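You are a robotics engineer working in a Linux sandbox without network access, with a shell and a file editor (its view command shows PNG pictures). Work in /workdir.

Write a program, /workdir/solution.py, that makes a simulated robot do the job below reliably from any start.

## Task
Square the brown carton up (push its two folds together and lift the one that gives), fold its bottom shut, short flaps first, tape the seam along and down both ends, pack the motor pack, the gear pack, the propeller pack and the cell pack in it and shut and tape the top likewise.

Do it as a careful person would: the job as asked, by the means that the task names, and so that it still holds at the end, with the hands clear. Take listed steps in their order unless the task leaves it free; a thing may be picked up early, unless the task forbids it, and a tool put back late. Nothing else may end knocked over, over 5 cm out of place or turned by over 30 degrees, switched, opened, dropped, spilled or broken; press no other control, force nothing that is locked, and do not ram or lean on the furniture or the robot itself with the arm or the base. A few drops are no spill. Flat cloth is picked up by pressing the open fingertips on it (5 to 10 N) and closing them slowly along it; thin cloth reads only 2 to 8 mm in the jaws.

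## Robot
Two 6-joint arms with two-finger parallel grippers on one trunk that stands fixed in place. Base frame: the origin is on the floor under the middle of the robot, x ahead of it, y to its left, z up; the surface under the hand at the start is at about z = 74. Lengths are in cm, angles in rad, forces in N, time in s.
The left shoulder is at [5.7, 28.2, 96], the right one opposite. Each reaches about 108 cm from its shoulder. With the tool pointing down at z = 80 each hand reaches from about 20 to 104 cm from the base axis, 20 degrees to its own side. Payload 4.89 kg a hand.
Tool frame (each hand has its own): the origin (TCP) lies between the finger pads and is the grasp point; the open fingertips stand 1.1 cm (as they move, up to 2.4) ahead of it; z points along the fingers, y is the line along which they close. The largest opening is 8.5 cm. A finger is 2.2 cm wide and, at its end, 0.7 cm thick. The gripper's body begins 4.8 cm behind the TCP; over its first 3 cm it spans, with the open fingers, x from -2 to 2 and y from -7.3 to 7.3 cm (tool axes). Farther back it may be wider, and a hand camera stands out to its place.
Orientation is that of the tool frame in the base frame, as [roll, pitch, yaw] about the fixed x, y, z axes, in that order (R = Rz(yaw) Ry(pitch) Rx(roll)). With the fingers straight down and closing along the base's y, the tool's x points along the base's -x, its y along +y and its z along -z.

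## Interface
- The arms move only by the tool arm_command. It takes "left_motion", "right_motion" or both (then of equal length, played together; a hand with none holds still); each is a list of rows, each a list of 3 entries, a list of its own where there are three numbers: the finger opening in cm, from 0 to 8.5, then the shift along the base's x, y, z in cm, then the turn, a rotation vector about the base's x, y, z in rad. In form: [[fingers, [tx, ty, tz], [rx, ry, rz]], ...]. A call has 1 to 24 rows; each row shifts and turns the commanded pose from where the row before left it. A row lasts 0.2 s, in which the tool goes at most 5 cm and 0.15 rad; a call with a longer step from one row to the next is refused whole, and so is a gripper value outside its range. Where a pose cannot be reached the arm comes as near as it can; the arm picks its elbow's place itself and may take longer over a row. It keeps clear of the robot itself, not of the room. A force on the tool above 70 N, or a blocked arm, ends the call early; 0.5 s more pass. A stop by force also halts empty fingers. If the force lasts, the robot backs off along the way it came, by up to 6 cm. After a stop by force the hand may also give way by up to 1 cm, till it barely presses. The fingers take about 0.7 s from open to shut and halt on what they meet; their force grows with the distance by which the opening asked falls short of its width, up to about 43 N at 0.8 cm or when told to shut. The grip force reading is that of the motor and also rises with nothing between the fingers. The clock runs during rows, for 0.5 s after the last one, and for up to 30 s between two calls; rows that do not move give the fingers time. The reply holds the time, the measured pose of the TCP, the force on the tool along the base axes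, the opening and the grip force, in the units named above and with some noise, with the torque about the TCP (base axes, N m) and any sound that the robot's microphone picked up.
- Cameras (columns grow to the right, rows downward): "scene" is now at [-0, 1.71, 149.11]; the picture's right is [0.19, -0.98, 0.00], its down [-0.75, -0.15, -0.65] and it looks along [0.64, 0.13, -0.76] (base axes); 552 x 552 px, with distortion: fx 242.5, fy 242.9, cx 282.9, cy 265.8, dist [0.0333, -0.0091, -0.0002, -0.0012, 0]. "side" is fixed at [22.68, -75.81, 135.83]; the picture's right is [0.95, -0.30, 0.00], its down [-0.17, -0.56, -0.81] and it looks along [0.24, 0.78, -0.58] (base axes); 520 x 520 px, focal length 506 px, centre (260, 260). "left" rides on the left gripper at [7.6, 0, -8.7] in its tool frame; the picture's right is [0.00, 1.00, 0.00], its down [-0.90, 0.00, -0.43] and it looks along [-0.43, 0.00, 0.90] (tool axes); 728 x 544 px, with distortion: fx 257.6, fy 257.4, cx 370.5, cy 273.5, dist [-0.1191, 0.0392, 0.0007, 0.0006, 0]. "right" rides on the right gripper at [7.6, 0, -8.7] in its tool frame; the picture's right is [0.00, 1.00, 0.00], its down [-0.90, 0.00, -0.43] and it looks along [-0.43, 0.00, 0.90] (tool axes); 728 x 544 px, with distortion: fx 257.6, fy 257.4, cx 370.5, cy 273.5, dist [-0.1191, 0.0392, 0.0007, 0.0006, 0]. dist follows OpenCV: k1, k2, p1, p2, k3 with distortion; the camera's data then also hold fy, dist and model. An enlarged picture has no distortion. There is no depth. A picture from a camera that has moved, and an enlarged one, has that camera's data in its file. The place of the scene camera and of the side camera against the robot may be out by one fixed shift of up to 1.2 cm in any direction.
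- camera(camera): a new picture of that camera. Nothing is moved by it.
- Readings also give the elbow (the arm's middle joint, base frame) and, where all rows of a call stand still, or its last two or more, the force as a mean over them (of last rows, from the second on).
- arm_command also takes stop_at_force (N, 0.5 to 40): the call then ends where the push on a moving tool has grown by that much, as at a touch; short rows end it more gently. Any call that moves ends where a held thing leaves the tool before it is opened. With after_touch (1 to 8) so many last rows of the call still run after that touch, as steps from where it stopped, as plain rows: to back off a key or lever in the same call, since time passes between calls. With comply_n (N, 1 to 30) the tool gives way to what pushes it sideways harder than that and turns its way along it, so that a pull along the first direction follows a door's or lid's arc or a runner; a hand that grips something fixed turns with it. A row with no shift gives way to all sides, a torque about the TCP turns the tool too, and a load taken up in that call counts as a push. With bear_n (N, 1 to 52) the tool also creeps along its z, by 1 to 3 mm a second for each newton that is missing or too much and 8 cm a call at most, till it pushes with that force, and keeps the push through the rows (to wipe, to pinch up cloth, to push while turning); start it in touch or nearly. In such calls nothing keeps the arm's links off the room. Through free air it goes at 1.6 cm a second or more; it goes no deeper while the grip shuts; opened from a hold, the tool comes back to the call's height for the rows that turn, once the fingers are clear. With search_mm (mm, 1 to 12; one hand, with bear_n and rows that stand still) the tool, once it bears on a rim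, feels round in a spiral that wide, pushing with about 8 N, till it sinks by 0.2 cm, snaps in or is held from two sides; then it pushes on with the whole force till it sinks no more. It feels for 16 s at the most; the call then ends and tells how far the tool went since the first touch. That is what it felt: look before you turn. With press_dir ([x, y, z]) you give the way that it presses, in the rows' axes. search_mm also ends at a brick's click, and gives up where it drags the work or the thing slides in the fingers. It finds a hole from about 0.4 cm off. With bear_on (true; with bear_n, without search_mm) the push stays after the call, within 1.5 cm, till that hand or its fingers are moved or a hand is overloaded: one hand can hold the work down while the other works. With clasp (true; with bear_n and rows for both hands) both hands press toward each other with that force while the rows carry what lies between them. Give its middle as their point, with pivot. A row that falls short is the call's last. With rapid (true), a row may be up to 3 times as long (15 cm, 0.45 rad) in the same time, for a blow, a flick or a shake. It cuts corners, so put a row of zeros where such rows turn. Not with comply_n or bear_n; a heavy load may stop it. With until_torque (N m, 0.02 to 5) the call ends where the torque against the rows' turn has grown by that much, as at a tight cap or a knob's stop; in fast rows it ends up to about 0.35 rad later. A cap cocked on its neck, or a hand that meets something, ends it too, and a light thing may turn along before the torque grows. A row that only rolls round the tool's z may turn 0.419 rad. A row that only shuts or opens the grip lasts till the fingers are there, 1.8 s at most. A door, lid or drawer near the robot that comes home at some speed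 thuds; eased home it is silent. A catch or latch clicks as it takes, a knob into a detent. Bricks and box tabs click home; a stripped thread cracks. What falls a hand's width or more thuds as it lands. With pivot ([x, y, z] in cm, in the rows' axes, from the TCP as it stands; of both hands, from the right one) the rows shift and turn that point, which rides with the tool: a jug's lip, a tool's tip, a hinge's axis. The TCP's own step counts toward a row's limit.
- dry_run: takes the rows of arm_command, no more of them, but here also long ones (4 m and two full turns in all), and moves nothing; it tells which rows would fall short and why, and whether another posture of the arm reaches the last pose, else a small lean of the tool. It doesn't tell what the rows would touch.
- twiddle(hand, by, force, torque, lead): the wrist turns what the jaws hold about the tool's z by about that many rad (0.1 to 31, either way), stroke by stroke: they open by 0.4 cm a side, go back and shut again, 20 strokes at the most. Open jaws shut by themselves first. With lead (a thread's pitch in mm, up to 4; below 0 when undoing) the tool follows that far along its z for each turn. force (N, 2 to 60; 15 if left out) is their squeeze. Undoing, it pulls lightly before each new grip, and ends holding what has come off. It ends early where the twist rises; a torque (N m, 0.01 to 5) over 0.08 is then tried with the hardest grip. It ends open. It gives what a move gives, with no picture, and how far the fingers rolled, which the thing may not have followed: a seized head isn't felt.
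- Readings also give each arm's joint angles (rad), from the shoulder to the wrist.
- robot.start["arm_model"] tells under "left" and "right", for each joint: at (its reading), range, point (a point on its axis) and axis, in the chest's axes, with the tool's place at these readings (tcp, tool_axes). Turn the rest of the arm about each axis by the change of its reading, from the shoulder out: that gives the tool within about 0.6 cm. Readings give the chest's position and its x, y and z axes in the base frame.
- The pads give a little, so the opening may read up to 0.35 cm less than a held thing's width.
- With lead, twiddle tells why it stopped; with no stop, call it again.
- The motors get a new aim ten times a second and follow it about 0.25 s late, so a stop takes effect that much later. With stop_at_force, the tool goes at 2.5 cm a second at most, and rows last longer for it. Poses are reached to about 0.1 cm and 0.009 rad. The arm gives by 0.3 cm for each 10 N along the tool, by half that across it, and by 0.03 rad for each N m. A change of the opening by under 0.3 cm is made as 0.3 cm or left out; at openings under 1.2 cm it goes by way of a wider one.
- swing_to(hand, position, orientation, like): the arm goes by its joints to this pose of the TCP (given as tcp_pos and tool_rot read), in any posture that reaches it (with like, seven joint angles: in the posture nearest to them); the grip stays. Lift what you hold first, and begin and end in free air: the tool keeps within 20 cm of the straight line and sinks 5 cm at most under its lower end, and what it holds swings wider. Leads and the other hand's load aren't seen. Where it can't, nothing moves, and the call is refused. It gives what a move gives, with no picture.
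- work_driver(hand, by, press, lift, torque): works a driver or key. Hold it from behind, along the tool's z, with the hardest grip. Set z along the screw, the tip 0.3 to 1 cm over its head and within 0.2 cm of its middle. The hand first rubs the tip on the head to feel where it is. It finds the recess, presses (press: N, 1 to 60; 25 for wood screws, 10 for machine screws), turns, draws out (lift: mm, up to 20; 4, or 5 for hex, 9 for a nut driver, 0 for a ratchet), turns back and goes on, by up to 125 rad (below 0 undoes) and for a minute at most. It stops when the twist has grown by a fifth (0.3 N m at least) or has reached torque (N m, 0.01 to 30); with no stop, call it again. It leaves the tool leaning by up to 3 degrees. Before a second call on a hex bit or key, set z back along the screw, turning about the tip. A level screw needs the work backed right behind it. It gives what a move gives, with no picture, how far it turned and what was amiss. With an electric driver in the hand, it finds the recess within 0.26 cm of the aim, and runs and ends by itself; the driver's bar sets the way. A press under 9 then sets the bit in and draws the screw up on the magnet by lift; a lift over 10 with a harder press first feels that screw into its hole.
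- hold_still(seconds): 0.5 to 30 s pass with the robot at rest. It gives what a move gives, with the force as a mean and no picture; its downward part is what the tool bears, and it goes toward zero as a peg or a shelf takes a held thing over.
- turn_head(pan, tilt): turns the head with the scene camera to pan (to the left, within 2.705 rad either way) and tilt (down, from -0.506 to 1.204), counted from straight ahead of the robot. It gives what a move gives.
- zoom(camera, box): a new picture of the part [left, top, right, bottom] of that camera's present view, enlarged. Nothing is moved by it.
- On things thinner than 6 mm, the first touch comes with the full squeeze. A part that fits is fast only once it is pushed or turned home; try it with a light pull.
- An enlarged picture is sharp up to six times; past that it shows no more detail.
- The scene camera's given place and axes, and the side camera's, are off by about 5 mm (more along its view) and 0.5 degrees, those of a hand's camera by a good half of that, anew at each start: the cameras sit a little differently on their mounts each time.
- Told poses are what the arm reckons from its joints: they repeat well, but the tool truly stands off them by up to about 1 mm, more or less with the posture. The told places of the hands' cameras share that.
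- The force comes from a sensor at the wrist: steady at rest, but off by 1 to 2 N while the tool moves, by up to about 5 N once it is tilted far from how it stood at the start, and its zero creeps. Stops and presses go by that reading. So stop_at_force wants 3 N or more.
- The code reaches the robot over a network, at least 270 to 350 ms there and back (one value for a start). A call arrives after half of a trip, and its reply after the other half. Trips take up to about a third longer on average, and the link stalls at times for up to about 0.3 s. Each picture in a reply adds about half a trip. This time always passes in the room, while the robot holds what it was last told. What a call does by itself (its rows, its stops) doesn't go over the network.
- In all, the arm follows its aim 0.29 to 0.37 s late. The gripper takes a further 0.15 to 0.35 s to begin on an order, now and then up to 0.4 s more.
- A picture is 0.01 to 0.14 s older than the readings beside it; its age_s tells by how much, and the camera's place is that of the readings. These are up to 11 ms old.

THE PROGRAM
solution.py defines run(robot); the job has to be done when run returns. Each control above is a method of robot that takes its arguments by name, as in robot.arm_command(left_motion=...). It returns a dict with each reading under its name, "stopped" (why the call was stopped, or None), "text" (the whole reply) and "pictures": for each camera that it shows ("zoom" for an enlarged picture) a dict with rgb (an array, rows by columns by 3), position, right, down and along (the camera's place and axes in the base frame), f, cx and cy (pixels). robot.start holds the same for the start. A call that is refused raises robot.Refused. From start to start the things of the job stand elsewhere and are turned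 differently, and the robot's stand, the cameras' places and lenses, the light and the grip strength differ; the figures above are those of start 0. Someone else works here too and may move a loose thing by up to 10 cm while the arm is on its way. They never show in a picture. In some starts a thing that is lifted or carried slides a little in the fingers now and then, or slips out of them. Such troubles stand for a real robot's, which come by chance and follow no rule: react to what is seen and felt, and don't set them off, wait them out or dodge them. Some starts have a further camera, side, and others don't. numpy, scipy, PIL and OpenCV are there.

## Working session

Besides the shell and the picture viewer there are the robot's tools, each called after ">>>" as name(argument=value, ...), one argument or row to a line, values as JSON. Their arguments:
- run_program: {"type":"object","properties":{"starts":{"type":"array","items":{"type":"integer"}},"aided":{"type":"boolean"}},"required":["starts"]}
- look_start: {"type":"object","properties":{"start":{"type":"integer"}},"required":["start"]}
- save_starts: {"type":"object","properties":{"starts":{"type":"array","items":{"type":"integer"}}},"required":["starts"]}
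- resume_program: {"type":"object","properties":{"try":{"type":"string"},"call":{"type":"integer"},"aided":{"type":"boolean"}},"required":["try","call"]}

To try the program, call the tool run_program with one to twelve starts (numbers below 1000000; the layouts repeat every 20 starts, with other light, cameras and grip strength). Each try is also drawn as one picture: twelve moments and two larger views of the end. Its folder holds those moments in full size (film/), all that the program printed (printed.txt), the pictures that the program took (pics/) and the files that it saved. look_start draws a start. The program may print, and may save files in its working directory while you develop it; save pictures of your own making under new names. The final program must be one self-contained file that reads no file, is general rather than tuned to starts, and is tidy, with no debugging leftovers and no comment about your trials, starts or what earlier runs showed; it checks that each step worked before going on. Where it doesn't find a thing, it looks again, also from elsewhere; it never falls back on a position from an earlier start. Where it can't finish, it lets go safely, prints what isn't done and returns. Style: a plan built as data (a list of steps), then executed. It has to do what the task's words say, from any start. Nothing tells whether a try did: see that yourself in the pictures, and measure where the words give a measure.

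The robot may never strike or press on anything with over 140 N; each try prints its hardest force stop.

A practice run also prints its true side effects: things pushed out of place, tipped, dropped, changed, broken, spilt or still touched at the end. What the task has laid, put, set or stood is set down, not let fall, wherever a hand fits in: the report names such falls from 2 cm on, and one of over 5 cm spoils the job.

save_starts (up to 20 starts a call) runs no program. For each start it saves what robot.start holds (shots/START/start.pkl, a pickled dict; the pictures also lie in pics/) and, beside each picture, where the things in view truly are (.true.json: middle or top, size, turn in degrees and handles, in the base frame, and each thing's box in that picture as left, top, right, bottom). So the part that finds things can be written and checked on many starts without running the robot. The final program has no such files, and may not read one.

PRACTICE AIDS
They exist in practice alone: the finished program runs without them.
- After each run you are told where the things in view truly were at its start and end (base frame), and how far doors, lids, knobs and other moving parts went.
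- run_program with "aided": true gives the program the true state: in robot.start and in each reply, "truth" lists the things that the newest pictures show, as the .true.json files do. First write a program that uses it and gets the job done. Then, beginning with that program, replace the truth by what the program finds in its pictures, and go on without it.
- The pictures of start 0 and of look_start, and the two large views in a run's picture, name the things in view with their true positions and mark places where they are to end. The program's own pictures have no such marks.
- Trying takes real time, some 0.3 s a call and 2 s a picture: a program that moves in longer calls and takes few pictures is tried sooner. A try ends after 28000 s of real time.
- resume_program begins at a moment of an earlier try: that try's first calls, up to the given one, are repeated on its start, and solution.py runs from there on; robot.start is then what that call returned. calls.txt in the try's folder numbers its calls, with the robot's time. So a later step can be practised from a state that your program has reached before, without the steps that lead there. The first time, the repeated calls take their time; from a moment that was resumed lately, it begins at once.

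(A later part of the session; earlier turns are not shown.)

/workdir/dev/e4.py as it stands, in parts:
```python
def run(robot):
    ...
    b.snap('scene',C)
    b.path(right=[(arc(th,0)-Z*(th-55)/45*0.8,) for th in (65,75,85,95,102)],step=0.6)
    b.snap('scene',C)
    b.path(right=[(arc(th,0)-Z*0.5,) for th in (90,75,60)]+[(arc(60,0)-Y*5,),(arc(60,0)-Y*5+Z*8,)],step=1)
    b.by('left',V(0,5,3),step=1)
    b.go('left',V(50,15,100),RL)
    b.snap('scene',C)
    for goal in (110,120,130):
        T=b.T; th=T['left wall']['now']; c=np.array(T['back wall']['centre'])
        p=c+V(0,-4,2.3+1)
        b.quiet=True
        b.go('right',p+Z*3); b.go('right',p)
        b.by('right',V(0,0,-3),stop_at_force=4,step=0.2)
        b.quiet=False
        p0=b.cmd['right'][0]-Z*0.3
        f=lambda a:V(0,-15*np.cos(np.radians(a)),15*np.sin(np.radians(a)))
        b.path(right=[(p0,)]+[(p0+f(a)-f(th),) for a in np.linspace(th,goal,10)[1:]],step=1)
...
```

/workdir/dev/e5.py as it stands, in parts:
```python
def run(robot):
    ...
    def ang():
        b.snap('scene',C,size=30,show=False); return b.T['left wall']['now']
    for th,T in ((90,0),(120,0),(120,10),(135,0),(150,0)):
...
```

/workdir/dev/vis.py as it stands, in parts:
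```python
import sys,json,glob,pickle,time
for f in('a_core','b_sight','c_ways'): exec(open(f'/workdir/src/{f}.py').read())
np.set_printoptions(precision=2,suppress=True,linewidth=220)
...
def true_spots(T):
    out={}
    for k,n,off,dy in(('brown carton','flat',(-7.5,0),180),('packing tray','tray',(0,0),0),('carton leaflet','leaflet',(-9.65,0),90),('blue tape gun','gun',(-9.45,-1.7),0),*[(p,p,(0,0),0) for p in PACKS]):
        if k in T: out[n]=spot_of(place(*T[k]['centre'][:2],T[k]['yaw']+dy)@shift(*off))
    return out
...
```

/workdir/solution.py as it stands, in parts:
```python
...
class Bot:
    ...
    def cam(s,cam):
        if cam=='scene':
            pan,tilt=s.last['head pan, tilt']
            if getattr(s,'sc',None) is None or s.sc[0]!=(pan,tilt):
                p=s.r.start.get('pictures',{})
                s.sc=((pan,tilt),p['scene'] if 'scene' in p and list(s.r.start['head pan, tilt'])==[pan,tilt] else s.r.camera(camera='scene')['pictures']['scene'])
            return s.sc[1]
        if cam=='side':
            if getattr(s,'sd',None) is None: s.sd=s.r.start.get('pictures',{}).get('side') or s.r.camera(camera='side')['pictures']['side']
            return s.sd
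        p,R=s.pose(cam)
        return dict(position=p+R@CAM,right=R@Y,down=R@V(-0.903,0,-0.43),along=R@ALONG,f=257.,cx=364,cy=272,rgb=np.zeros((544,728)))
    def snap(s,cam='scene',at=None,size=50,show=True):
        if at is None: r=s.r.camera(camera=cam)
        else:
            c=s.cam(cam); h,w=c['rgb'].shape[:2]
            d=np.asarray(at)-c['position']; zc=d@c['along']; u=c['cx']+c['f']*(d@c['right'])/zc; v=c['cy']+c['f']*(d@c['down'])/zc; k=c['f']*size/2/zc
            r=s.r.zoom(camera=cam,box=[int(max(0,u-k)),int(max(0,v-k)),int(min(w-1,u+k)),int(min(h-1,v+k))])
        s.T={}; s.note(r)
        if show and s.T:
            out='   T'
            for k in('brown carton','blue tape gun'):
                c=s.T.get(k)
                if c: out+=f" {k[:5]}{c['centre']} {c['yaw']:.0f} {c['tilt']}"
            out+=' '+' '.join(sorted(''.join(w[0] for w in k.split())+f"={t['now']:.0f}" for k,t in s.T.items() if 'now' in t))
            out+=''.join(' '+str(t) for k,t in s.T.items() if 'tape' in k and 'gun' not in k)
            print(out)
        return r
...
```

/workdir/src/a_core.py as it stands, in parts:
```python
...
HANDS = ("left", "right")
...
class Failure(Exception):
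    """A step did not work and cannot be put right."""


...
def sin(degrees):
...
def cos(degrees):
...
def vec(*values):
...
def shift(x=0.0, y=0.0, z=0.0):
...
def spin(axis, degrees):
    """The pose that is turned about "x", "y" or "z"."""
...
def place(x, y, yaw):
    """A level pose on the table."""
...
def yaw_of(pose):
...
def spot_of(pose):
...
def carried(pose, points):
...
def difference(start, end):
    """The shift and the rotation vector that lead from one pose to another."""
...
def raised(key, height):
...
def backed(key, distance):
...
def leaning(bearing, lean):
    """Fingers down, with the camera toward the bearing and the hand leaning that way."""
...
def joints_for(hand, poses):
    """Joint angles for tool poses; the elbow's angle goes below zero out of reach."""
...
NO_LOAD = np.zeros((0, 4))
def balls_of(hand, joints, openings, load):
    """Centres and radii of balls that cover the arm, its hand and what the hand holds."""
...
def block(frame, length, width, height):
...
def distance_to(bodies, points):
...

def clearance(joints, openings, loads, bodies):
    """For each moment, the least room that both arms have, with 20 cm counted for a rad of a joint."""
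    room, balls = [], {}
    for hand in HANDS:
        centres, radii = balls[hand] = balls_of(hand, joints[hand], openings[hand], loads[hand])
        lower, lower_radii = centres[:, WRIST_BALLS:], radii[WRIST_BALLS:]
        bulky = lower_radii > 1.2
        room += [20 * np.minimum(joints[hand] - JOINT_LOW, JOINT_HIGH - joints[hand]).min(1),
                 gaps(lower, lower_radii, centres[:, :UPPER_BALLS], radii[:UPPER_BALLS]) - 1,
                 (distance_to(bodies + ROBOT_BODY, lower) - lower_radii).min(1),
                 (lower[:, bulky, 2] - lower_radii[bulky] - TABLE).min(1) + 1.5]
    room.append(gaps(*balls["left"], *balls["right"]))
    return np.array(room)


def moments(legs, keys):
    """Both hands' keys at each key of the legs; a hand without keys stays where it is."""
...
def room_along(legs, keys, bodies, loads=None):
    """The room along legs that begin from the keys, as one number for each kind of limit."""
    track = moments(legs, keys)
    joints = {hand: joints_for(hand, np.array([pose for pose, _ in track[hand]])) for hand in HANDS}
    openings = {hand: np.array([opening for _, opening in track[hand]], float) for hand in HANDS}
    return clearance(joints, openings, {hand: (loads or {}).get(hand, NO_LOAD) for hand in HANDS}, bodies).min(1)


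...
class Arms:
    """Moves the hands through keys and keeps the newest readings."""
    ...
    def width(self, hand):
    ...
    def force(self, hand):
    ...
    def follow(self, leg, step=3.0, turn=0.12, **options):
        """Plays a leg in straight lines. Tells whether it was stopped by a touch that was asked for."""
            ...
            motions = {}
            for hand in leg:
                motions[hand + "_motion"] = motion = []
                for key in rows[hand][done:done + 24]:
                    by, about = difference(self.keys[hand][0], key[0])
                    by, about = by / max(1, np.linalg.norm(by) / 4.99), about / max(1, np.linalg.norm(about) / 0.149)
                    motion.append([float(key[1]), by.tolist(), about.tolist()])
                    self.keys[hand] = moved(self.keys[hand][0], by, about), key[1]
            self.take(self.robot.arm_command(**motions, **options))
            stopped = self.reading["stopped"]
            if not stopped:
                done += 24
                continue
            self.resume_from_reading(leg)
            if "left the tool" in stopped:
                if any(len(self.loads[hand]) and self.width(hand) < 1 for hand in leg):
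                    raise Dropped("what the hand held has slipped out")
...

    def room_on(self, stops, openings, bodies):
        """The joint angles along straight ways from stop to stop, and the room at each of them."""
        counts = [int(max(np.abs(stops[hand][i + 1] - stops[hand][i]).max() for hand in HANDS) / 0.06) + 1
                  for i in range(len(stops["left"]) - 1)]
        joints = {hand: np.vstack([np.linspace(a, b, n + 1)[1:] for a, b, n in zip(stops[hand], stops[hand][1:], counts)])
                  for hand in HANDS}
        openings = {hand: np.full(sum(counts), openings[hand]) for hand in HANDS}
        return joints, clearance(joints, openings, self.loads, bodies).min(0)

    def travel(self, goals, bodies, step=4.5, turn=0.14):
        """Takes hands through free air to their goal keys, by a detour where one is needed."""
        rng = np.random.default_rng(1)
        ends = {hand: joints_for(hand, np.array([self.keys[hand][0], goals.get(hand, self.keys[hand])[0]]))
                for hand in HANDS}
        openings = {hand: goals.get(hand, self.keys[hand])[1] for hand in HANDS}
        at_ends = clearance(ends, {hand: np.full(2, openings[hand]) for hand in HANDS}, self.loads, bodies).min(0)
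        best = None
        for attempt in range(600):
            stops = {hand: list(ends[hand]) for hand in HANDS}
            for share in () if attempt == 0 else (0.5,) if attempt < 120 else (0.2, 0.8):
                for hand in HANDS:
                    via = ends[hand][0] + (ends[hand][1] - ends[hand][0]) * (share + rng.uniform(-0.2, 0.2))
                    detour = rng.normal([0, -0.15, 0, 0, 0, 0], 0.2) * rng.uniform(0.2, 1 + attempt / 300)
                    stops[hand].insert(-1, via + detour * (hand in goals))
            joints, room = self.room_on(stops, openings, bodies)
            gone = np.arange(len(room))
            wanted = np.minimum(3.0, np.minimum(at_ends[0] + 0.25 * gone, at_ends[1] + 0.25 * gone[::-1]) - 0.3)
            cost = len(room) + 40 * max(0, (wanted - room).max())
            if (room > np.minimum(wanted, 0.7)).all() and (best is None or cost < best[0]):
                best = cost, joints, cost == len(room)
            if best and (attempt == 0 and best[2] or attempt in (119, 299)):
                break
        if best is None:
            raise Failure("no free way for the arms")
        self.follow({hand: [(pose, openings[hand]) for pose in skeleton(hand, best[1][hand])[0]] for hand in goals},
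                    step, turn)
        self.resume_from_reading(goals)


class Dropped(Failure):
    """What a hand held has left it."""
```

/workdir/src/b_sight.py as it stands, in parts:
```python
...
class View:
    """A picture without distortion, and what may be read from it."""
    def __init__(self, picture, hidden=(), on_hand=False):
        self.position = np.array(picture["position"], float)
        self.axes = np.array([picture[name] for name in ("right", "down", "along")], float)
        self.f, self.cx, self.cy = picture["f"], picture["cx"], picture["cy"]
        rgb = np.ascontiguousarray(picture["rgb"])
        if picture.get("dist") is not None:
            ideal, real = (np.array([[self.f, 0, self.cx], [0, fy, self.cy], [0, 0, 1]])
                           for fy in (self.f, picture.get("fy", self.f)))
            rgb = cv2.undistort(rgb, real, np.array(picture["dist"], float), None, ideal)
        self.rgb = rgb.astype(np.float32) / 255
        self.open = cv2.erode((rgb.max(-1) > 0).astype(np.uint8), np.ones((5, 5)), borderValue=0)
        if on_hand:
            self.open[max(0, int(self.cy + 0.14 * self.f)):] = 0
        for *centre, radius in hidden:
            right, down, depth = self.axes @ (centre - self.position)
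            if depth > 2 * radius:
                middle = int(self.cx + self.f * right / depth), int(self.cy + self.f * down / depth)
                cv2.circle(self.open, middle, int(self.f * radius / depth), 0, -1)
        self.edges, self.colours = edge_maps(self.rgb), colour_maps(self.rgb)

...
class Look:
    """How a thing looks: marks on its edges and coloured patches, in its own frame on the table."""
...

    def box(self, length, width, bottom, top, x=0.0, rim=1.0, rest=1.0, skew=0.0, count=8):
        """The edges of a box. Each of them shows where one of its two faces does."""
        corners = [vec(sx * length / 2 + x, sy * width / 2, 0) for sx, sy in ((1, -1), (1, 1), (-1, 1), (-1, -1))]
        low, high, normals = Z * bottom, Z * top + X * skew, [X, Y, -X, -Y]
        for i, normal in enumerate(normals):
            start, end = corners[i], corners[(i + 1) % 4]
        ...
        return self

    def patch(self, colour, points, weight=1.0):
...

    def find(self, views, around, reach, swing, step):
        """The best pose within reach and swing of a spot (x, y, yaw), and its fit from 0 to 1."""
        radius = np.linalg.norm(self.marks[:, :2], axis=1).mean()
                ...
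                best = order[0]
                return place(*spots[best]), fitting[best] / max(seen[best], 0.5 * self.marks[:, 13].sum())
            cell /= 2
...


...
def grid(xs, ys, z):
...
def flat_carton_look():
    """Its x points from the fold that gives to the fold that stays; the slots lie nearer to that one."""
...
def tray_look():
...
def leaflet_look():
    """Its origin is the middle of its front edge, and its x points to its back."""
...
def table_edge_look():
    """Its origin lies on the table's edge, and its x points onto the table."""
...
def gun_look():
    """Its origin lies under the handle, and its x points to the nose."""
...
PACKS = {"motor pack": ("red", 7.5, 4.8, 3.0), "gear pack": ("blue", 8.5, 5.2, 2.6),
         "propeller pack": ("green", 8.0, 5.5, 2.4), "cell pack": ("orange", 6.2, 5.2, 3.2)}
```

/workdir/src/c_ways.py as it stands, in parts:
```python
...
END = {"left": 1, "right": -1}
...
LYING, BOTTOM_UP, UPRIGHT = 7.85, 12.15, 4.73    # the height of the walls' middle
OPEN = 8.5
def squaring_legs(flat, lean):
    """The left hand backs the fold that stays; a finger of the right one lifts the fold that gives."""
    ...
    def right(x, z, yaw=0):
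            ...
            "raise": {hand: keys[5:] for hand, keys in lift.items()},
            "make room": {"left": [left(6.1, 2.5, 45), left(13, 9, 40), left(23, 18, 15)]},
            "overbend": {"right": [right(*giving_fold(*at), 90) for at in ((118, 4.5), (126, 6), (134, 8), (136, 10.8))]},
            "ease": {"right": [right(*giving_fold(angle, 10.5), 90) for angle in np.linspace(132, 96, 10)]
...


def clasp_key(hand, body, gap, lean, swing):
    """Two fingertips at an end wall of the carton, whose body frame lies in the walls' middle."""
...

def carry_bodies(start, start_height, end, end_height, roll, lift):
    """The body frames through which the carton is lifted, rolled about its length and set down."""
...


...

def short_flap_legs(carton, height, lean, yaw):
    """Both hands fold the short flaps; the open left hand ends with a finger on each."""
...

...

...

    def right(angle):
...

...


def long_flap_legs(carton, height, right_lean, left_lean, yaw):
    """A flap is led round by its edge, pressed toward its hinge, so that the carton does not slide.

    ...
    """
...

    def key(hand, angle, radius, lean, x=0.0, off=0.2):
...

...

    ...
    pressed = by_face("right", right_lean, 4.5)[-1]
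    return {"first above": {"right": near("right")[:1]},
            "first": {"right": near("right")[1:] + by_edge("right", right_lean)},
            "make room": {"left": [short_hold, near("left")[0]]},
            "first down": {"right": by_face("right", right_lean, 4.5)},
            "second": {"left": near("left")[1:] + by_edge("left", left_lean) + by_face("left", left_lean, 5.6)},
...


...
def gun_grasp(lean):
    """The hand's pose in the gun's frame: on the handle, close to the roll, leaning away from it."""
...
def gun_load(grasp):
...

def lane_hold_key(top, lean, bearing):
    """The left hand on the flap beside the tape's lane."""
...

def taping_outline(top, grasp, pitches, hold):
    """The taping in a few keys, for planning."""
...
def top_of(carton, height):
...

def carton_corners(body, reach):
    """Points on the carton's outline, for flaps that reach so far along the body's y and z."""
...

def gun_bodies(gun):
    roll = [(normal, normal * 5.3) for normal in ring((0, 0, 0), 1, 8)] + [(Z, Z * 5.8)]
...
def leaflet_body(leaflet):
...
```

```bash
cd /workdir; python3 - <<'E'
import re
p='src/a_core.py'; s=open(p).read()
s=s.replace('''def clearance(joints, openings, loads, bodies):
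    """For each moment, the least room that both arms have, with 20 cm counted for a rad of a joint."""
    room, balls = [], {}
    for hand in HANDS:
        centres, radii = balls[hand] = balls_of(hand, joints[hand], openings[hand], loads[hand])
''','''def clearance(joints, openings, loads, bodies, hands=HANDS):
    """For each kind of limit and each moment, the arms' room; a rad of a joint counts as 20 cm."""
    room, balls = [], {hand: balls_of(hand, joints[hand], openings[hand], loads[hand]) for hand in HANDS}
    for hand in hands:
        centres, radii = balls[hand]
''')
s=s.replace('''    return clearance(joints, openings, {hand: (loads or {}).get(hand, NO_LOAD) for hand in HANDS}, bodies).min(1)
''','''    loads = {hand: (loads or {}).get(hand, NO_LOAD) for hand in HANDS}
    return clearance(joints, openings, loads, bodies, [hand for hand in HANDS if any(hand in leg for leg in legs)]).min(1)
''')
s=s.replace('def room_on(self, stops, openings, bodies):','def room_on(self, stops, openings, bodies, hands):')
s=s.replace('return joints, clearance(joints, openings, self.loads, bodies).min(0)','return joints, clearance(joints, openings, self.loads, bodies, hands).min(0)')
s=s.replace('''        at_ends = clearance(ends, {hand: np.full(2, openings[hand]) for hand in HANDS}, self.loads, bodies).min(0)
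''','''        at_ends = clearance(ends, {hand: np.full(2, openings[hand]) for hand in HANDS}, self.loads, bodies, goals).min(0)
''')
s=s.replace('self.room_on(stops, openings, bodies)','self.room_on(stops, openings, bodies, goals)')
s=s.replace('''

class Dropped(Failure):
    """What a hand held has left it."""
''','')
s=s.replace('''    """A step did not work and cannot be put right."""
''','''    """A step did not work."""


class Dropped(Failure):
    """What a hand held has left it."""
''')
open(p,'w').write(s)

p='src/b_sight.py'; s=open(p).read()
s=s.replace('def box(self, length, width, bottom, top, x=0.0, rim=1.0,','def box(self, length, width, bottom, top, x=0.0, y=0.0, rim=1.0,')
s=s.replace('vec(sx * length / 2 + x, sy * width / 2, 0)','vec(sx * length / 2 + x, sy * width / 2 + y, 0)')
s=s.replace('''    def find(self, views, around, reach, swing, step):
        """The best pose within reach and swing of a spot (x, y, yaw), and its fit from 0 to 1."""''','''    def find(self, views, around, reach, swing, step, share=0.5):
        """The best pose within reach and swing of a spot (x, y, yaw), and its fit from 0 to 1.

        The fit is less where not even this share of the marks is in view.
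        """''')
s=s.replace('0.5 * self.marks[:, 13].sum())','share * self.marks[:, 13].sum())')
open(p,'w').write(s)

p='src/c_ways.py'; s=open(p).read()
s=s.replace('def short_flap_legs(carton, height, lean, yaw):','def short_flap_legs(carton, height, lean=35, yaw=15):')
s=s.replace('def long_flap_legs(carton, height, right_lean, left_lean, yaw):','def long_flap_legs(carton, height, right_lean=42, left_lean=42, yaw=-30):')
open(p,'w').write(s)
E
cat > src/d_job.py <<'E'


# ------------------------------------------------------------------ the carton's states

class Carton:
    """Where the carton is, how often it has been rolled by a quarter, and which ends are shut."""

    def __init__(self, pose, turns=None, shut=()):
        self.pose, self.turns, self.shut = pose, turns, shut
        bottom, top = (UPRIGHT if end in shut else BOTTOM_UP for end in ("bottom", "top"))
        self.front, self.back, self.height, self.over = {
            None: (12.1, 12.1, 0, 1.3), 0: (bottom, top, LYING, LYING), 1: (LYING, LYING, top, bottom),
            2: (top, bottom, LYING, LYING), 3: (LYING, LYING, bottom, top)}[turns]
        self.length = 36.2 if turns is None else 21.7

    def at(self, pose, quarters=0):
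        return Carton(pose, self.turns + quarters if quarters else self.turns, self.shut)

    def body(self):
        frame = self.pose @ shift(y=(self.front - self.back) / 2)
        return block(frame, self.length, self.front + self.back, self.height + self.over)

    def outline(self):
        """Points on its outline, in the frame that lies in the middle of its walls."""
        return np.array([(x * self.length / 2, y, z) for x in (-1, 0, 1) for y in (self.front, 0, -self.back)
                         for z in (self.over, -self.height)])

    def look(self):
        if self.turns is None:
            return flat_carton_look()
        top = self.height + self.over
        look = Look().box(self.length, self.front + self.back, 0, top, y=(self.front - self.back) / 2,
                          skew=SKEW * (self.turns == 0))
        return look.patch("brown", grid((-8, 0, 8), (-4, 4), top))


SKEW = 2.0


# ------------------------------------------------------------------ the job

HOME = {"left": (shift(42, 36, 120) @ leaning(180, 15), OPEN), "right": (shift(40, -48, 120) @ leaning(180, 15), OPEN)}
USUAL_GRIPS, GRIP_SPREAD = (33, -10, 33, 12), (2.5, 15, 2.5, 15)


def viewing_key(point, distance, bearing, lean):
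    """The key from which the hand's camera sees a point from so far, beside the fingers."""
    return shift(*point) @ leaning(bearing, lean) @ shift(distance * sin(8) - 7.6, 0, 8.7 - distance * cos(8)), OPEN


def first_keys(leg):
    return {hand: keys[0] for hand, keys in leg.items()}


def last_keys(legs, keys):
    return {hand: way[-1] for hand, way in moments(legs, keys).items()}


def apart(pose, other, radius):
    """How far points at that radius move between two poses."""
    by, turn = difference(pose, other)
    return np.linalg.norm(by) + radius * np.linalg.norm(turn)


class Job:
    def __init__(self, robot):
        self.robot, self.arms = robot, Arms(robot)
        self.things, self.places, self.carton, self.gun_lean = {}, {}, None, 15

    # ---- seeing

    def views(self, *cameras):
        arms = self.arms
        balls = [balls_of(hand, joints_for(hand, arms.pose(hand)[None]), vec(arms.width(hand)), arms.loads[hand])
                 for hand in HANDS]
        hidden = np.vstack([np.column_stack([centres[0], radii]) for centres, radii in balls])
        return [View(self.robot.camera(camera=camera)["pictures"][camera], hidden, camera in HANDS) for camera in cameras]

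    def fixtures(self, gun=True):
        bodies = [leaflet_body(self.things["leaflet"]), block(self.things["tray"], 19, 25, 3.8)]
        return bodies + (gun_bodies(self.things["gun"]) if gun and not len(self.arms.loads["right"]) else [])

    def travel(self, goals):
        self.arms.travel(goals, self.fixtures() + [self.carton.body()])

    def go_and_view(self, hands, point, distance, bearings, lean):
        """Views of a point from these hands, each from about its bearing."""
        def keys(*settings):
            return {hand: viewing_key(point, distance, *settings[2 * i:2 * i + 2]) for i, hand in enumerate(hands)}

        bodies = self.fixtures() + [self.carton.body()]
        settings, _ = search(lambda *settings: room_along([{hand: [key] for hand, key in keys(*settings).items()}],
                                                          self.arms.keys, bodies),
                             [value for bearing in bearings for value in (bearing, lean)], [45, 10] * len(hands), 5, 30)
        self.travel(keys(*settings))
        return self.views(*hands)

    def survey(self):
        arms = self.arms
        arms.follow({hand: [raised(key, max(0, 114 - key[0][2, 3]))] for hand, key in arms.keys.items()}, 4.9)
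        arms.travel(HOME, [block(place(130, 0, 0), 180, 300, 28)])
        wanted = {"flat": (flat_carton_look(), (60, -20, 90), 40, 100, 1.5), "tray": (tray_look(), (60, 15, 0), 35, 90, 2),
                  "leaflet": (leaflet_look(), (75, -10, 0), 40, 70, 2.5), "gun": (gun_look(), (65, -55, 0), 45, 100, 1.5)}
        for pan in (-0.2, -0.6, 0.2):
            self.robot.turn_head(pan=pan, tilt=0.9)
            views = self.views("scene", *HANDS)
            for name, (look, *search_range) in list(wanted.items()):
                pose, fit = look.find(views[:1], *search_range)
                if fit > 0.45:
                    closer, fit = look.find(views[1:], spot_of(pose), 3, 5, 0.6)
                    self.things[name] = closer if fit > 0.45 else pose
                    del wanted[name]
            if not wanted:
                self.carton = Carton(self.things.pop("flat"))
                before = spot_of(self.carton.pose) * (1, 1, 0) - (20, 0, 0)
                self.things["edge"], _ = table_edge_look().find(views, before, 20, 70, 3)
                return
        raise Failure("not found: " + ", ".join(wanted))

    def see_carton(self, hands=HANDS):
        """Looks at the carton from where the hands are, and from higher up if that is not clear."""
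        carton = self.carton
        pose, fit = carton.look().find(self.views(*hands), spot_of(carton.pose), 3, 6, 0.6, share=0.15)
        if fit < 0.5 or apart(pose, carton.pose, 10) > 3:
            middle = carton.pose[:3, 3] + Z * (carton.height + carton.over)
            bearings = [yaw_of(carton.pose) + 90 - 90 * END[hand] for hand in hands]
            views = self.go_and_view(hands, middle, 38, bearings, 20)
            pose, fit = carton.look().find(views, spot_of(carton.pose), 14, 45, 1.2)
            if fit < 0.4:
                raise Failure("the carton is not to be seen as it should be")
        self.carton = carton.at(pose)
        return apart(pose, carton.pose, 10)

    def approach(self, legs_for, see):
        """Goes to where the legs begin, and again till a look from there shows nothing new."""
        for _ in range(4):
            self.travel(first_keys(next(iter(legs_for().values()))))
            if see() < 2:
                return legs_for()
        raise Failure("what the hands went for is not where they looked for it")

    # ---- choosing places

    def standing_room(self, carton):
        """The carton's room among the other things, and on the table."""
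        points = carried(carton.pose @ shift(z=carton.height), carton.outline())
        return vec(distance_to(self.fixtures(), points).min() - 1,
                   carried(np.linalg.inv(self.things["edge"]), points)[:, 0].min() + 1)

    def working_room(self, x, y, yaw, gun_lean):
        pose, grasp = place(x, y, yaw), gun_grasp(gun_lean)
        bodies, holding = self.fixtures(gun=False), {"right": gun_load(grasp)}
        taking = self.things["gun"] @ grasp, 5
        room = [self.standing_room(Carton(pose, 1)) - 2, room_along([{"right": [taking, raised(taking, 4)]}], HOME, bodies)]
        for height in (BOTTOM_UP, UPRIGHT):
            legs = [*short_flap_legs(pose, height).values(), *long_flap_legs(pose, height).values()]
            room += [room_along(legs, HOME, bodies),
                     room_along(taping_outline(top_of(pose, height), grasp), last_keys(legs, HOME), bodies, holding)]
        return np.concatenate(room)

    def carrying_room(self, start, end, grips):
        bodies = carry_bodies(start, end)
        points = np.vstack([carried(body, start.outline()) for body in bodies])
        return np.append(room_along(carry_legs(bodies, grips).values(), HOME, self.fixtures()),
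                         distance_to(self.fixtures(), points).min() - 1)

    def turning_room(self, x, y, yaw, *grips):
        stances = [Carton(place(x, y, yaw), turns, ("bottom",)) for turns in (1, 2, 3)]
        return np.concatenate([self.standing_room(stance) for stance in stances]
                              + [self.carrying_room(stances[i], stances[i + 1], grips[4 * i:4 * i + 4]) for i in (0, 1)])

    def choose_places(self):
        (*spot, self.gun_lean), room = search(self.working_room, (49, -21, 57, 18), (8, 10, 15, 12))
        self.places["work"] = place(*spot)
        settings, other_room = search(self.turning_room, (*spot[:2], 92, *USUAL_GRIPS * 2), (7, 9, 15, *GRIP_SPREAD * 2), 10)
        self.places["turning"] = place(*settings[:3])
        if min(room, other_room) < -1.5:
            raise Failure("there is no room to work on the carton")

    # ---- squaring and turning

    def square_up(self):
        def legs_for():
            pose = self.carton.pose
            (lean,), _ = search(lambda lean: room_along(squaring_legs(pose, lean).values(), HOME, self.fixtures()),
                                [15], [5], 3, 6)
            return squaring_legs(pose, lean)

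        legs = self.approach(legs_for, self.see_carton)
        for name, step in (("above", 3), ("down", 2.5), ("squeeze", 0.5), ("lift", 0.6), ("raise", 1.3),
                           ("make room", 4), ("overbend", 1.5), ("ease", 1.2)):
            self.arms.follow(legs[name], step)
        self.carton = Carton(self.carton.pose, 0)

    def carry(self, where, quarters):
        arms, pose = self.arms, self.places[where]

        def legs_for():
            start, end = self.carton, self.carton.at(pose, quarters)
            grips, _ = search(lambda *grips: self.carrying_room(start, end, grips), USUAL_GRIPS, GRIP_SPREAD, 5, 24)
            return carry_legs(carry_bodies(start, end), grips)

        legs = self.approach(legs_for, self.see_carton)
        arms.follow(legs["beside"])
        free = {hand: arms.force(hand) for hand in HANDS}
        arms.follow(legs["near"], 1.0)
        arms.follow(legs["clasp"], 0.25)
        along = self.carton.pose[:3, 0]
        squeeze = min(END[hand] * (arms.force(hand) - free[hand]) @ along for hand in HANDS)
        if squeeze < 3:
            raise Failure("the hands found no carton between them")
        arms.follow(legs["carry"], 1.8, 0.1)
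        self.carton = self.carton.at(pose, quarters)
        arms.follow(legs["let go"], 0.5)
        arms.follow(legs["leave"], 3)

    # ---- folding

    def fold_short_flaps(self):
        self.see_carton()
        legs = self.approach(lambda: short_flap_legs(self.carton.pose, self.carton.height), self.see_carton)
        for name, step in (("above", 3), ("down", 2.5), ("fold", 0.9), ("leave", 3)):
            self.arms.follow(legs[name], step)

    def fold_long_flaps(self, end):
        legs = long_flap_legs(self.carton.pose, self.carton.height)
        self.travel(first_keys(legs["first above"]))
        for name, step in (("first", 0.7), ("make room", 3), ("first down", 0.8), ("second", 0.8), ("leave", 3)):
            self.arms.follow(legs[name], step)
        self.carton = Carton(self.carton.pose, self.carton.turns, (*self.carton.shut, end))
E
python3 - <<'E'
p='/workdir/src/c_ways.py'; s=open(p).read()
a=s.index('def carry_bodies'); b=s.index('def short_flap_legs')
s=s[:a]+'''def carry_bodies(start, end):
    """The body frames through which the carton is lifted, rolled about its length and set down."""
    a, b, roll = spot_of(start.pose), spot_of(end.pose), 90 * (end.turns - start.turns)
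    b[2] = a[2] + (b[2] - a[2] + 180) % 360 - 180

    def body(share):
        frame = spin("x", roll * share)
        lowest = carried(frame, start.outline())[:, 2].min()
        return place(*(a + (b - a) * share)) @ shift(z=2.5 - lowest) @ frame

    return ([start.pose @ shift(z=start.height)] + [body(share) for share in np.linspace(0, 1, 10 if roll else 4)]
            + [end.pose @ shift(z=end.height + 0.1) @ spin("x", roll)])


def carry_legs(bodies, grips):
    """The grips are each hand's lean off its end wall, and its swing about the carton's length halfway."""
    roll = math.degrees(math.atan2(bodies[-1][2, 1], bodies[-1][2, 2]))

    def both(*stations):
        return {hand: [clasp_key(hand, body, gap, lean, swing - roll / 2) for body, gap in stations]
                for hand, lean, swing in zip(HANDS, grips[::2], grips[1::2])}

    def off(leg):
        return {hand: [backed(keys[0], 7)] for hand, keys in leg.items()}

    return {"above": off(both((bodies[0], 4))), "beside": both((bodies[0], 4)), "near": both((bodies[0], 0.8)),
            "clasp": both((bodies[0], 0)), "carry": both(*((body, 0) for body in bodies[1:])),
            "let go": both((bodies[-1], 1.5)), "leave": off(both((bodies[-1], 4)))}


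'''+s[b:]
s=s.replace('def lane_hold_key(top, lean, bearing):','def lane_hold_key(top, lean=40, bearing=0):')
s=s.replace('def taping_outline(top, grasp, pitches, hold):','def taping_outline(top, grasp, pitches=(95, 70, 35), hold=()):')
a=s.index('def carton_corners'); b=s.index('def gun_bodies')
s=s[:a]+s[b:]
open(p,'w').write(s)
E
cat > src/e_plan.py <<'E'


PLAN = [
    ("find the things", Job.survey),
    ("choose where to work", Job.choose_places),
    ("square the carton up", Job.square_up),
    ("turn it bottom up", Job.carry, "turning", 1),
    ("set it down to work on", Job.carry, "work", 0),
    ("fold the bottom's short flaps", Job.fold_short_flaps),
    ("fold the bottom's long flaps", Job.fold_long_flaps, "bottom"),
]


def run(robot):
    job = Job(robot)
    for number, (what, step, *arguments) in enumerate(PLAN):
        try:
            step(job, *arguments)
        except (Failure, robot.Refused) as failure:
            print(f"Could not {what}: {failure}.")
            print("Not done: " + "; ".join(entry[0] for entry in PLAN[number:]) + ".")
            return
    print("Done.")
E
cat > dev/tail.py <<'E'


# ================= development tail
import pickle, base64, time, traceback, inspect
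np.set_printoptions(precision=2, suppress=True, linewidth=200)
class Proxy:
    def __init__(s, robot, n):
        s.r, s.n, s.start, s.Refused, s.T, s.clock = robot, n, robot.start, robot.Refused, {}, robot.start.get('clock', 0)
    def __getattr__(s, name):
        f = getattr(s.r, name)
        def call(**kw):
            r = f(**kw); s.n += 1; s.clock = r.get('clock', s.clock)
            for t in r.get('truth') or []: s.T[t['name'].replace('brown carton ', '')] = dict(t, n=s.n)
            if name == 'arm_command' and VERBOSE:
                fr = [x for x in inspect.stack()[1:4] if x.function not in ('follow', 'grip')][0]
                o = f'  {s.n} {s.clock:.0f}s {fr.function}:{fr.frame.f_locals.get("name", fr.lineno)} r{max(len(v) for k, v in kw.items() if k.endswith("motion"))}'
                for h in HANDS:
                    if h + '_motion' in kw: o += f' {h[0]}F{np.array(r[h + "_wrist_force"])} w{r[h + "_gripper_width"]:.2f}'
                if r['stopped']: o += ' STOP ' + r['stopped'][11:70]
                o += ''.join(' ' + l for l in r['text'].splitlines() if l.startswith('heard'))
                if VERBOSE > 1 or r['stopped'] or 'heard' in o: print(o)
            return r
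        return call
JOB = None
def fresh(): return {k: t for k, t in JOB.robot.T.items() if t['n'] > JOB.robot.n - 4}
def true_error(pose):
    T = fresh(); inv = np.linalg.inv(pose); o = ''
    for k, nm in (('brown carton', 'F'), ('back wall', 'B'), ('left wall', 'L'), ('right wall', 'R')):
        if k in T: o += f" {nm}{carried(inv, np.array(T[k]['centre'], float))}"
    if 'brown carton' in T: o += f" dyaw {(T['brown carton']['yaw'] - yaw_of(pose) + 90) % 180 - 90:.1f}"
    return o + ' ' + ' '.join(sorted(''.join(w[0] for w in k.split()) + f"={t['now']:.0f}" for k, t in T.items() if 'now' in t and abs(t['now']) > 3))
_find = Look.find
def find(self, views, *a, **k):
    pose, fit = _find(self, views, *a, **k); fr = inspect.stack()[1]; who = fr.function; T = fresh()
    o = f'  {JOB.robot.n} find {who} {fr.frame.f_locals.get("name", "")} {spot_of(pose)} fit {fit:.2f}'
    if 'carton' in who: o += true_error(pose)
    name = fr.frame.f_locals.get("name", "")
    if ('gun' in who or name == 'gun') and 'blue tape gun' in T:
        t = T['blue tape gun']; o += f" err {spot_of(np.linalg.inv(pose) @ place(*t['centre'][:2], t['yaw']) @ shift(-9.45, -1.7))}"
    if name in PACKS and name in T:
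        t = T[name]; e = spot_of(np.linalg.inv(pose) @ place(*t['centre'][:2], t['yaw'])); e[2] = (e[2] + 90) % 180 - 90; o += f" err {e}"
    print(o); return pose, fit
Look.find = find
_search = search
def search(room_of, *a, **k):
    s, m = _search(room_of, *a, **k)
    if m < 1 or inspect.stack()[1].function == 'choose_places': print(f'  search {inspect.stack()[1].function} {s.round(0)} room {m:.1f} at {room_of(*s).argmin()}')
    return s, m
def snap(job, size=50, at=None):
    c = job.robot.camera(camera='scene')['pictures']['scene'] if not hasattr(job, 'cam') else job.cam
    job.cam = {k: c[k] for k in ('position', 'right', 'down', 'along', 'f', 'cx', 'cy')}
    d = (job.carton.pose[:3, 3] + Z * 12 if at is None else at) - np.array(c['position']); zc = d @ c['along']
    u, v, k = c['cx'] + c['f'] * (d @ c['right']) / zc, c['cy'] + c['f'] * (d @ c['down']) / zc, c['f'] * size / 2 / zc
    job.robot.zoom(camera='scene', box=[int(max(0, u - k)), int(max(0, v - k)), int(min(551, u + k)), int(min(551, v + k))])
    print(f'  {job.robot.n} snap' + true_error(job.carton.pose))
def run(robot):
    global JOB
    JOB = job = Job(Proxy(robot, CALL))
    if STATE:
        st = pickle.loads(base64.b64decode(STATE)); job.arms.keys, job.arms.loads = st.pop('keys'), st.pop('loads')
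        job.carton = Carton(*st.pop('carton')); job.__dict__.update(st)
    for number, (what, step, *arguments) in enumerate(PLAN):
        if not FIRST <= number < LAST: continue
        print(f'#{number} {what} @{job.robot.n} {job.robot.clock:.0f}s')
        try:
            step(job, *arguments)
        except Exception as failure:
            print(traceback.format_exc()[-700:] if not isinstance(failure, Failure) else f'FAILED: {failure!r}')
            if job.carton: snap(job)
            return
        if number in SNAPS: snap(job)
        st = {k: v for k, v in job.__dict__.items() if k not in ('robot', 'arms', 'carton', 'cam')}
        st.update(keys=job.arms.keys, loads=job.arms.loads, carton=(job.carton.pose, job.carton.turns, job.carton.shut))
        open(f'state{number + 1}.txt', 'w').write(f'{job.robot.n} ' + base64.b64encode(pickle.dumps(st)).decode())
    print(f'END @{job.robot.n} {job.robot.clock:.0f}s')
E
cat > dev/build.py <<'E'
"""build.py final | dev [run=DIR] [first=N] [last=N] [v=N] [snaps=1,2] [extra=file]"""
import sys,glob
src=''.join(open(f).read() for f in sorted(glob.glob('/workdir/src/*.py')))
if sys.argv[1]=='dev':
    o=dict(a.split('=') for a in sys.argv[2:]); first=int(o.get('first',0)); call,state=0,''
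    if first:
        f=glob.glob(f"/workdir/runs/{o['run']}*/**/state{first}.txt",recursive=True)[0]; call,state=open(f).read().split(); print('resume',f.split('/')[3],call)
    sn=o.get('snaps','')
    src+=open('/workdir/dev/tail.py').read()+f"\nFIRST,LAST,CALL,VERBOSE,SNAPS,STATE={first},{o.get('last',99)},{call},{o.get('v',1)},{'range(2,99)' if sn=='all' else '['+sn+']'},{state!r}\n"
    if 'extra' in o: src+=open('/workdir/dev/'+o['extra']).read()
open('/workdir/solution.py','w').write(src); compile(src,'solution.py','exec')
E
sed -i "s/for f in('a_core','b_sight','c_ways')/for f in('a_core','b_sight','c_ways','d_job')/" dev/vis.py
python3 dev/build.py dev v=2 snaps=all
```

```text
(no output)
```

>>> run_program(
  starts=[8],
  aided=true,
)

```text
start 8: the program ran to its end; ended at 82 s after 29 calls; force stops 0; side effects: none; picture: runs/037_start8/film.png
truly, at the start (base frame, cm): brown carton middle [49.0, -13.7, 74.2], turned -91.0 degrees; motor pack middle [55.6, 19.9, 75.9], turned -20.0 degrees; brown carton inside top [45.0, -13.6, 81.8], turned -91.0 degrees; gear pack middle [52.6, 11.4, 75.7], turned -20.0 degrees; propeller pack middle [67.0, 15.8, 75.6], turned -20.0 degrees; cell pack middle [63.9, 7.4, 76.0], turned -20.0 degrees; brown carton back top flap middle [57.2, -28.8, 75.1], turned to 0.0 degrees (shut 90.0, open 0.0); brown carton right top flap middle [56.7, -31.8, 74.4], turned to -0.0 degrees (shut 90.0, open 0.0); packing tray middle [59.8, 13.6, 74.7], turned -110.0 degrees; brown carton back wall middle [48.8, -28.7, 75.1], turned to 178.0 degrees (shut 90.0, open 0.0); brown carton front top flap middle [57.4, -13.8, 74.2], turned to 0.0 degrees (shut 90.0, open 0.0); carton leaflet middle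 [84.1, -23.7, 87.3], turned -96.0 degrees; brown carton left top flap middle [57.0, -10.8, 74.8], turned to 0.0 degrees (shut 90.0, open 0.0); brown carton right wall middle [48.7, -31.7, 74.4], turned to 2.0 degrees (shut 90.0, open 0.0); brown carton left wall middle [49.0, -10.7, 74.8], turned to 2.0 degrees (shut 90.0, open 0.0); brown carton back bottom flap middle [40.4, -28.6, 75.1], turned to 0.0 degrees (shut 90.0, open 0.0)
truly, at the end (base frame, cm): brown carton middle [48.7, -20.6, 74.2], turned -92.0 degrees; motor pack middle [55.6, 19.9, 75.9], turned -20.0 degrees; brown carton inside top [44.8, -20.4, 81.8], turned -92.0 degrees; gear pack middle [52.6, 11.4, 75.7], turned -20.0 degrees; propeller pack middle [67.0, 15.8, 75.6], turned -20.0 degrees; cell pack middle [63.9, 7.4, 76.0], turned -20.0 degrees; brown carton back wall middle [48.6, -23.2, 89.3], turned to 100.2 degrees (shut 90.0, open 0.0); brown carton back top flap middle [57.0, -23.6, 89.3], turned to 0.0 degrees (shut 90.0, open 0.0); brown carton back bottom flap middle [40.3, -22.9, 89.3], turned to 0.0 degrees (shut 90.0, open 0.0); brown carton left wall middle [49.1, -11.3, 81.8], turned to 79.8 degrees (shut 90.0, open 0.0); brown carton right wall middle [48.2, -32.6, 81.7], turned to 79.8 degrees (shut 90.0, open 0.0); brown carton left bottom flap middle [41.2, -10.9, 81.8], turned to 0.0 degrees (shut 90.0, open 0.0); brown carton right top flap middle [56.2, -32.9, 81.7], turned to -0.0 degrees (shut 90.0, open 0.0); brown carton right bottom flap middle [40.2, -32.3, 81.7], turned to -0.0 degrees (shut 90.0, open 0.0); brown carton left top flap middle [57.1, -11.6, 81.8], turned to 0.0 degrees (shut 90.0, open 0.0); brown carton front bottom flap middle [40.4, -20.3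, 74.2], turned to 0.2 degrees (shut 90.0, open 0.0)
truly, parts that move: brown carton back top flap turns from 90 (shut) to 0 (open) degrees: 0 at the start, 0 to 0 on the way, 0 at the end; brown carton right top flap turns from 90 (shut) to 0 (open) degrees: -0 at the start, -0 to -0 on the way, -0 at the end; brown carton back wall turns from 90 (shut) to 0 (open) degrees: 178 at the start, 45 to 178 on the way, 100.2 at the end; brown carton front top flap turns from 90 (shut) to 0 (open) degrees: 0 at the start, 0 to 0 on the way, 0 at the end; brown carton left top flap turns from 90 (shut) to 0 (open) degrees: 0 at the start, 0 to 0 on the way, 0 at the end; brown carton right wall turns from 90 (shut) to 0 (open) degrees: 2 at the start, 2 to 135 on the way, 79.8 at the end; brown carton left wall turns from 90 (shut) to 0 (open) degrees: 2 at the start, 2 to 135 on the way, 79.8 at the end; brown carton back bottom flap turns from 90 (shut) to 0 (open) degrees: 0 at the start, 0 to 0 on the way, 0 at the end
.59 -21.27  89.06] fit 0.67
  6 find survey tray [61.56 13.31 69.99] fit 0.79
  6 find survey tray [59.76 13.57 70.16] fit 0.82
  6 find survey leaflet [ 77.5  -22.97  -7.73] fit 0.81
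  6 find survey leaflet [ 74.61 -22.44  -6.16] fit 0.87
  6 find survey gun [ 53.84 -58.47 -18.01] fit 0.80
  6 find survey gun [ 52.72 -56.74 -18.01] fit 0.74
  6 find survey gun [32.72 -5.81  0.27] fit 0.91
#1 choose where to work @6 7s
  search choose_places [ 51. -22.  55.  20.] room 0.5 at 24
  search choose_places [ 53. -22.  92.  32.  -8.  34.  10.  32. -11.  33.   8.] room 2.9 at 18
#2 square the carton up @6 7s
  7 25s travel:394 r20 lF[0.4 0.4 0.6] w6.05 rF[ 0.1 -1.1  1. ] w7.52
  9 find see_carton  [ 47.5  -21.16  88.65] fit 0.81 F[ 7.5  -1.32  0.2 ] B[-7.5  -1.47  1.1 ] L[10.49 -1.25  0.8 ] R[-10.51  -1.44   0.4 ] dyaw 0.3 bw=178
  10 28s square_up:above r1 lF[0.5 0.5 0.6] w6.05 rF[ 0.3 -0.7  0.5] w7.52
  11 30s square_up:down r4 lF[0.2 0.3 0.6] w6.05 rF[ 0.6 -1.2  1.1] w7.52
  12 32s square_up:squeeze r5 lF[-0.6 24.5  3.7] w6.05 rF[ -0.8 -24.3   1.1] w7.52
  13 36s square_up:lift r14 lF[0.3 6.5 1.7] w6.05 rF[-0.5 -6.1  1.1] w7.52
  14 43s square_up:raise r24 lF[ 1.2  1.2 -4.4] w6.05 rF[-0.7 -2.1  2.6] w7.67
  15 45s square_up:raise r5 lF[ 1.2 -0.3 -2.6] w6.05 rF[-0.3 -2.1  0.5] w7.49 STOP row 5 (right hand): the held thing left the tool; the comma
  16 47s square_up:make room r8 lF[ 0.4 -0.4 -0.2] w6.05
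  17 51s square_up:overbend r12 rF[-1.  -3.4  5.5] w7.52
  18 56s square_up:ease r20 rF[-0.1 -0.4 -0.6] w7.45
  20 snap F[ 0.59 -1.18  0.2 ] B[-2.01 -1.14 15.3 ] L[ 9.9  -1.36  7.8 ] R[-11.42  -0.97   7.7 ] dyaw -0.7 bw=100 lw=80 rw=80
#3 turn it bottom up @20 56s
  21 64s travel:394 r24 lF[ 1.   1.4 -0.8] w6.05 rF[-1.3  1.9 -1.4] w6.05
  22 68s travel:394 r16 lF[ 1.5  1.1 -1.4] w6.05 rF[-0.4  0.4 -1.3] w6.05
  24 find see_carton  [ 48.97 -21.2   87.25] fit 0.34 F[0.59 0.29 0.2 ] B[-2.02  0.27 15.3 ] L[9.9  0.34 7.8 ] R[-11.42   0.22   7.7 ] dyaw 0.7 bw=100 lw=80 rw=80
  25 76s travel:394 r24 lF[ 1.2  1.  -1.2] w8.53 rF[ 0.  -0.8 -0.7] w8.53
  26 79s travel:394 r12 lF[ 1.1 -0.1 -0.6] w8.53 rF[ 0.2 -1.6 -0.4] w8.53
  28 find see_carton  [ 48.22 -28.44  86.94] fit 0.37 F[ 7.85 -0.07  0.2 ] B[ 5.25 -0.1  15.3 ] L[17.16  0.03  7.8 ] R[-4.16 -0.21  7.7 ] dyaw 1.1 bw=100 lw=80 rw=80
FAILED: Failure('the carton is not to be seen as it should be')
  29 snap F[ 0.59 -1.18  0.2 ] B[-2.01 -1.14 15.3 ] L[ 9.9  -1.36  7.8 ] R[-11.42  -0.97   7.7 ] dyaw -0.7 bw=100 lw=80 rw=80
```

```bash
cd /workdir; head -8 runs/037_start8/printed.txt; ls runs/037_start8 runs/037_start8/pics | tr '\n' ' '; grep -l "def run(robot):" runs/01[0-9]*/solution.py | tail -3; head -8 runs/01[6-8]*/printed.txt | cut -c1-200
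```

```text
#0 find the things @0 0s
  1 2s survey:923 r3 lF[ 0.3 -0.1 -0.7] w8.53 rF[-0.4  0.2 -0.3] w8.53
  2 5s travel:394 r14 lF[ 0.1  0.4 -0.1] w8.53 rF[-0.6  1.7 -0.4] w8.53
  6 find survey flat [ 50.02 -22.25  87.98] fit 0.69
  6 find survey flat [ 48.59 -21.27  89.06] fit 0.67
  6 find survey tray [61.56 13.31 69.99] fit 0.79
  6 find survey tray [59.76 13.57 70.16] fit 0.82
  6 find survey leaflet [ 77.5  -22.97  -7.73] fit 0.81
runs/037_start8: calls.txt film film.png pics printed.txt solution.py state1.txt state2.txt state3.txt  runs/037_start8/pics: 000_left.json 000_left.png 000_right.json 000_right.png 000_scene.json 000_scene.png 000_side.json 000_side.png 005_scene.json 005_scene.png 006_left.json 006_left.png 007_right.json 007_right.png 010_left.json 010_left.png 011_right.json 011_right.png 025_scene.json 025_scene.png 026_zoom.json 026_zoom.png 030_left.json 030_left.png 031_right.json 031_right.png 036_left.json 036_left.png 037_right.json 037_right.png 038_zoom.json 038_zoom.png runs/017_start17/solution.py
runs/018_start17/solution.py
runs/019_start10/solution.py
==> runs/016_start17/printed.txt <==
23s  R[ 49.79 -36.38  89.28] F[-0.5 -0.8  3.3] w7.6
   T brown[50.5, -33.2, 74.2] -90 0 bbf=0 btf=0 bw=71 fbf=0 ftf=0 lbf=0 ltf=0 lw=109 rbf=-0 rw=109
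26s  R[ 49.84 -39.24  90.14] F[-0.4 -0.1 -0.3] w7.5
   T brown[50.5, -28.1, 74.2] -90 0 bbf=0 btf=0 bw=105 fbf=0 ftf=0 lbf=0 ltf=0 lw=75 rbf=-0 rw=75
30s  R[ 49.84 -35.21  89.55] F[-3.6 -6.6 26.3] w8.1 ERR [ 0.04 -0.19  0.98] 0.02
   T brown[50.5, -25.7, 74.2] -90 0 bbf=0 btf=0 bw=100 fbf=0 ftf=0 lbf=0 ltf=0 lw=80 rbf=-0 rw=80
    (left the tool) stopped in row 7 (ri
Traceback (most recent call last):

==> runs/017_start17/printed.txt <==
24s  R[ 49.81 -27.37  87.56] F[ 0.1 -1.3  0.7] w7.6
   T brown[50.5, -27.2, 74.2] -90 0 bbf=0 btf=0 bw=56 fbf=0 lbf=0 ltf=0 lw=124 rbf=-0 rtf=-0 rw=124
30s  R[ 49.79 -40.25  98.22] F[ 0.2  0.  -0.1] w7.5
   T brown[50.5, -27.0, 74.2] -90 0 bbf=0 btf=0 bw=111 fbf=0 lbf=0 ltf=0 lw=69 rbf=-0 rtf=-0 rw=69
36s  L[49.55 -9.22 82.44] F[-3.6  1.1  0.3] w6.0 R[ 49.54 -44.83  82.34] F[-0.7 -3.1  1.7] w6.0
   T brown[50.5, -27.0, 74.2] -90 0 blue [55.6, -59.4, 76.9] 0 0 bbf=0 btf=0 bw=111 fbf=0 lbf=0 ltf=0 lw=69 rbf=-0 rtf=-0 rw=69
38s  L[ 49.54 -13.19  82.46] F[-4.   0.7  0.7] w6.0 ERR [-0.05  0.74  0.09] 0.01 R[ 49.53 -41.21  82.39] F[-0.5 -3.5  1.5] w6.0 ERR [-0.06 -1.14  0.02] 0.01
   T brown[50.3, -24.7, 74.2] -89 0 bbf=0 btf=0 bw=110 fbf=0 lbf=0 ltf=0 lw=70 rbf=-0 rtf=-0 rw=70

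==> runs/018_start17/printed.txt <==
38s  L[ 49.59 -13.79  82.47] F[-3.9  3.7  2.5] w6.0 R[ 49.58 -40.33  82.34] F[-0.6 -5.1  1.4] w6.0
clock: 38.1
left_tcp_pos: [49.59, -13.79, 82.47]
left_tool_rot: [2.033, 0.248, 1.11]
left_wrist_force: [-3.9, 3.7, 2.5]
left_wrist_torque: [0.25, -0.09, 0.07]
left_gripper_width: 6.04
left_gripper_force: 0.0
```

```bash
cd /workdir; python3 dev/mont.py 3 600 $(ls runs/037_start8/pics/*{left,right}.png | sort | sed -n 3,8p)
```

```text
(no output)
```

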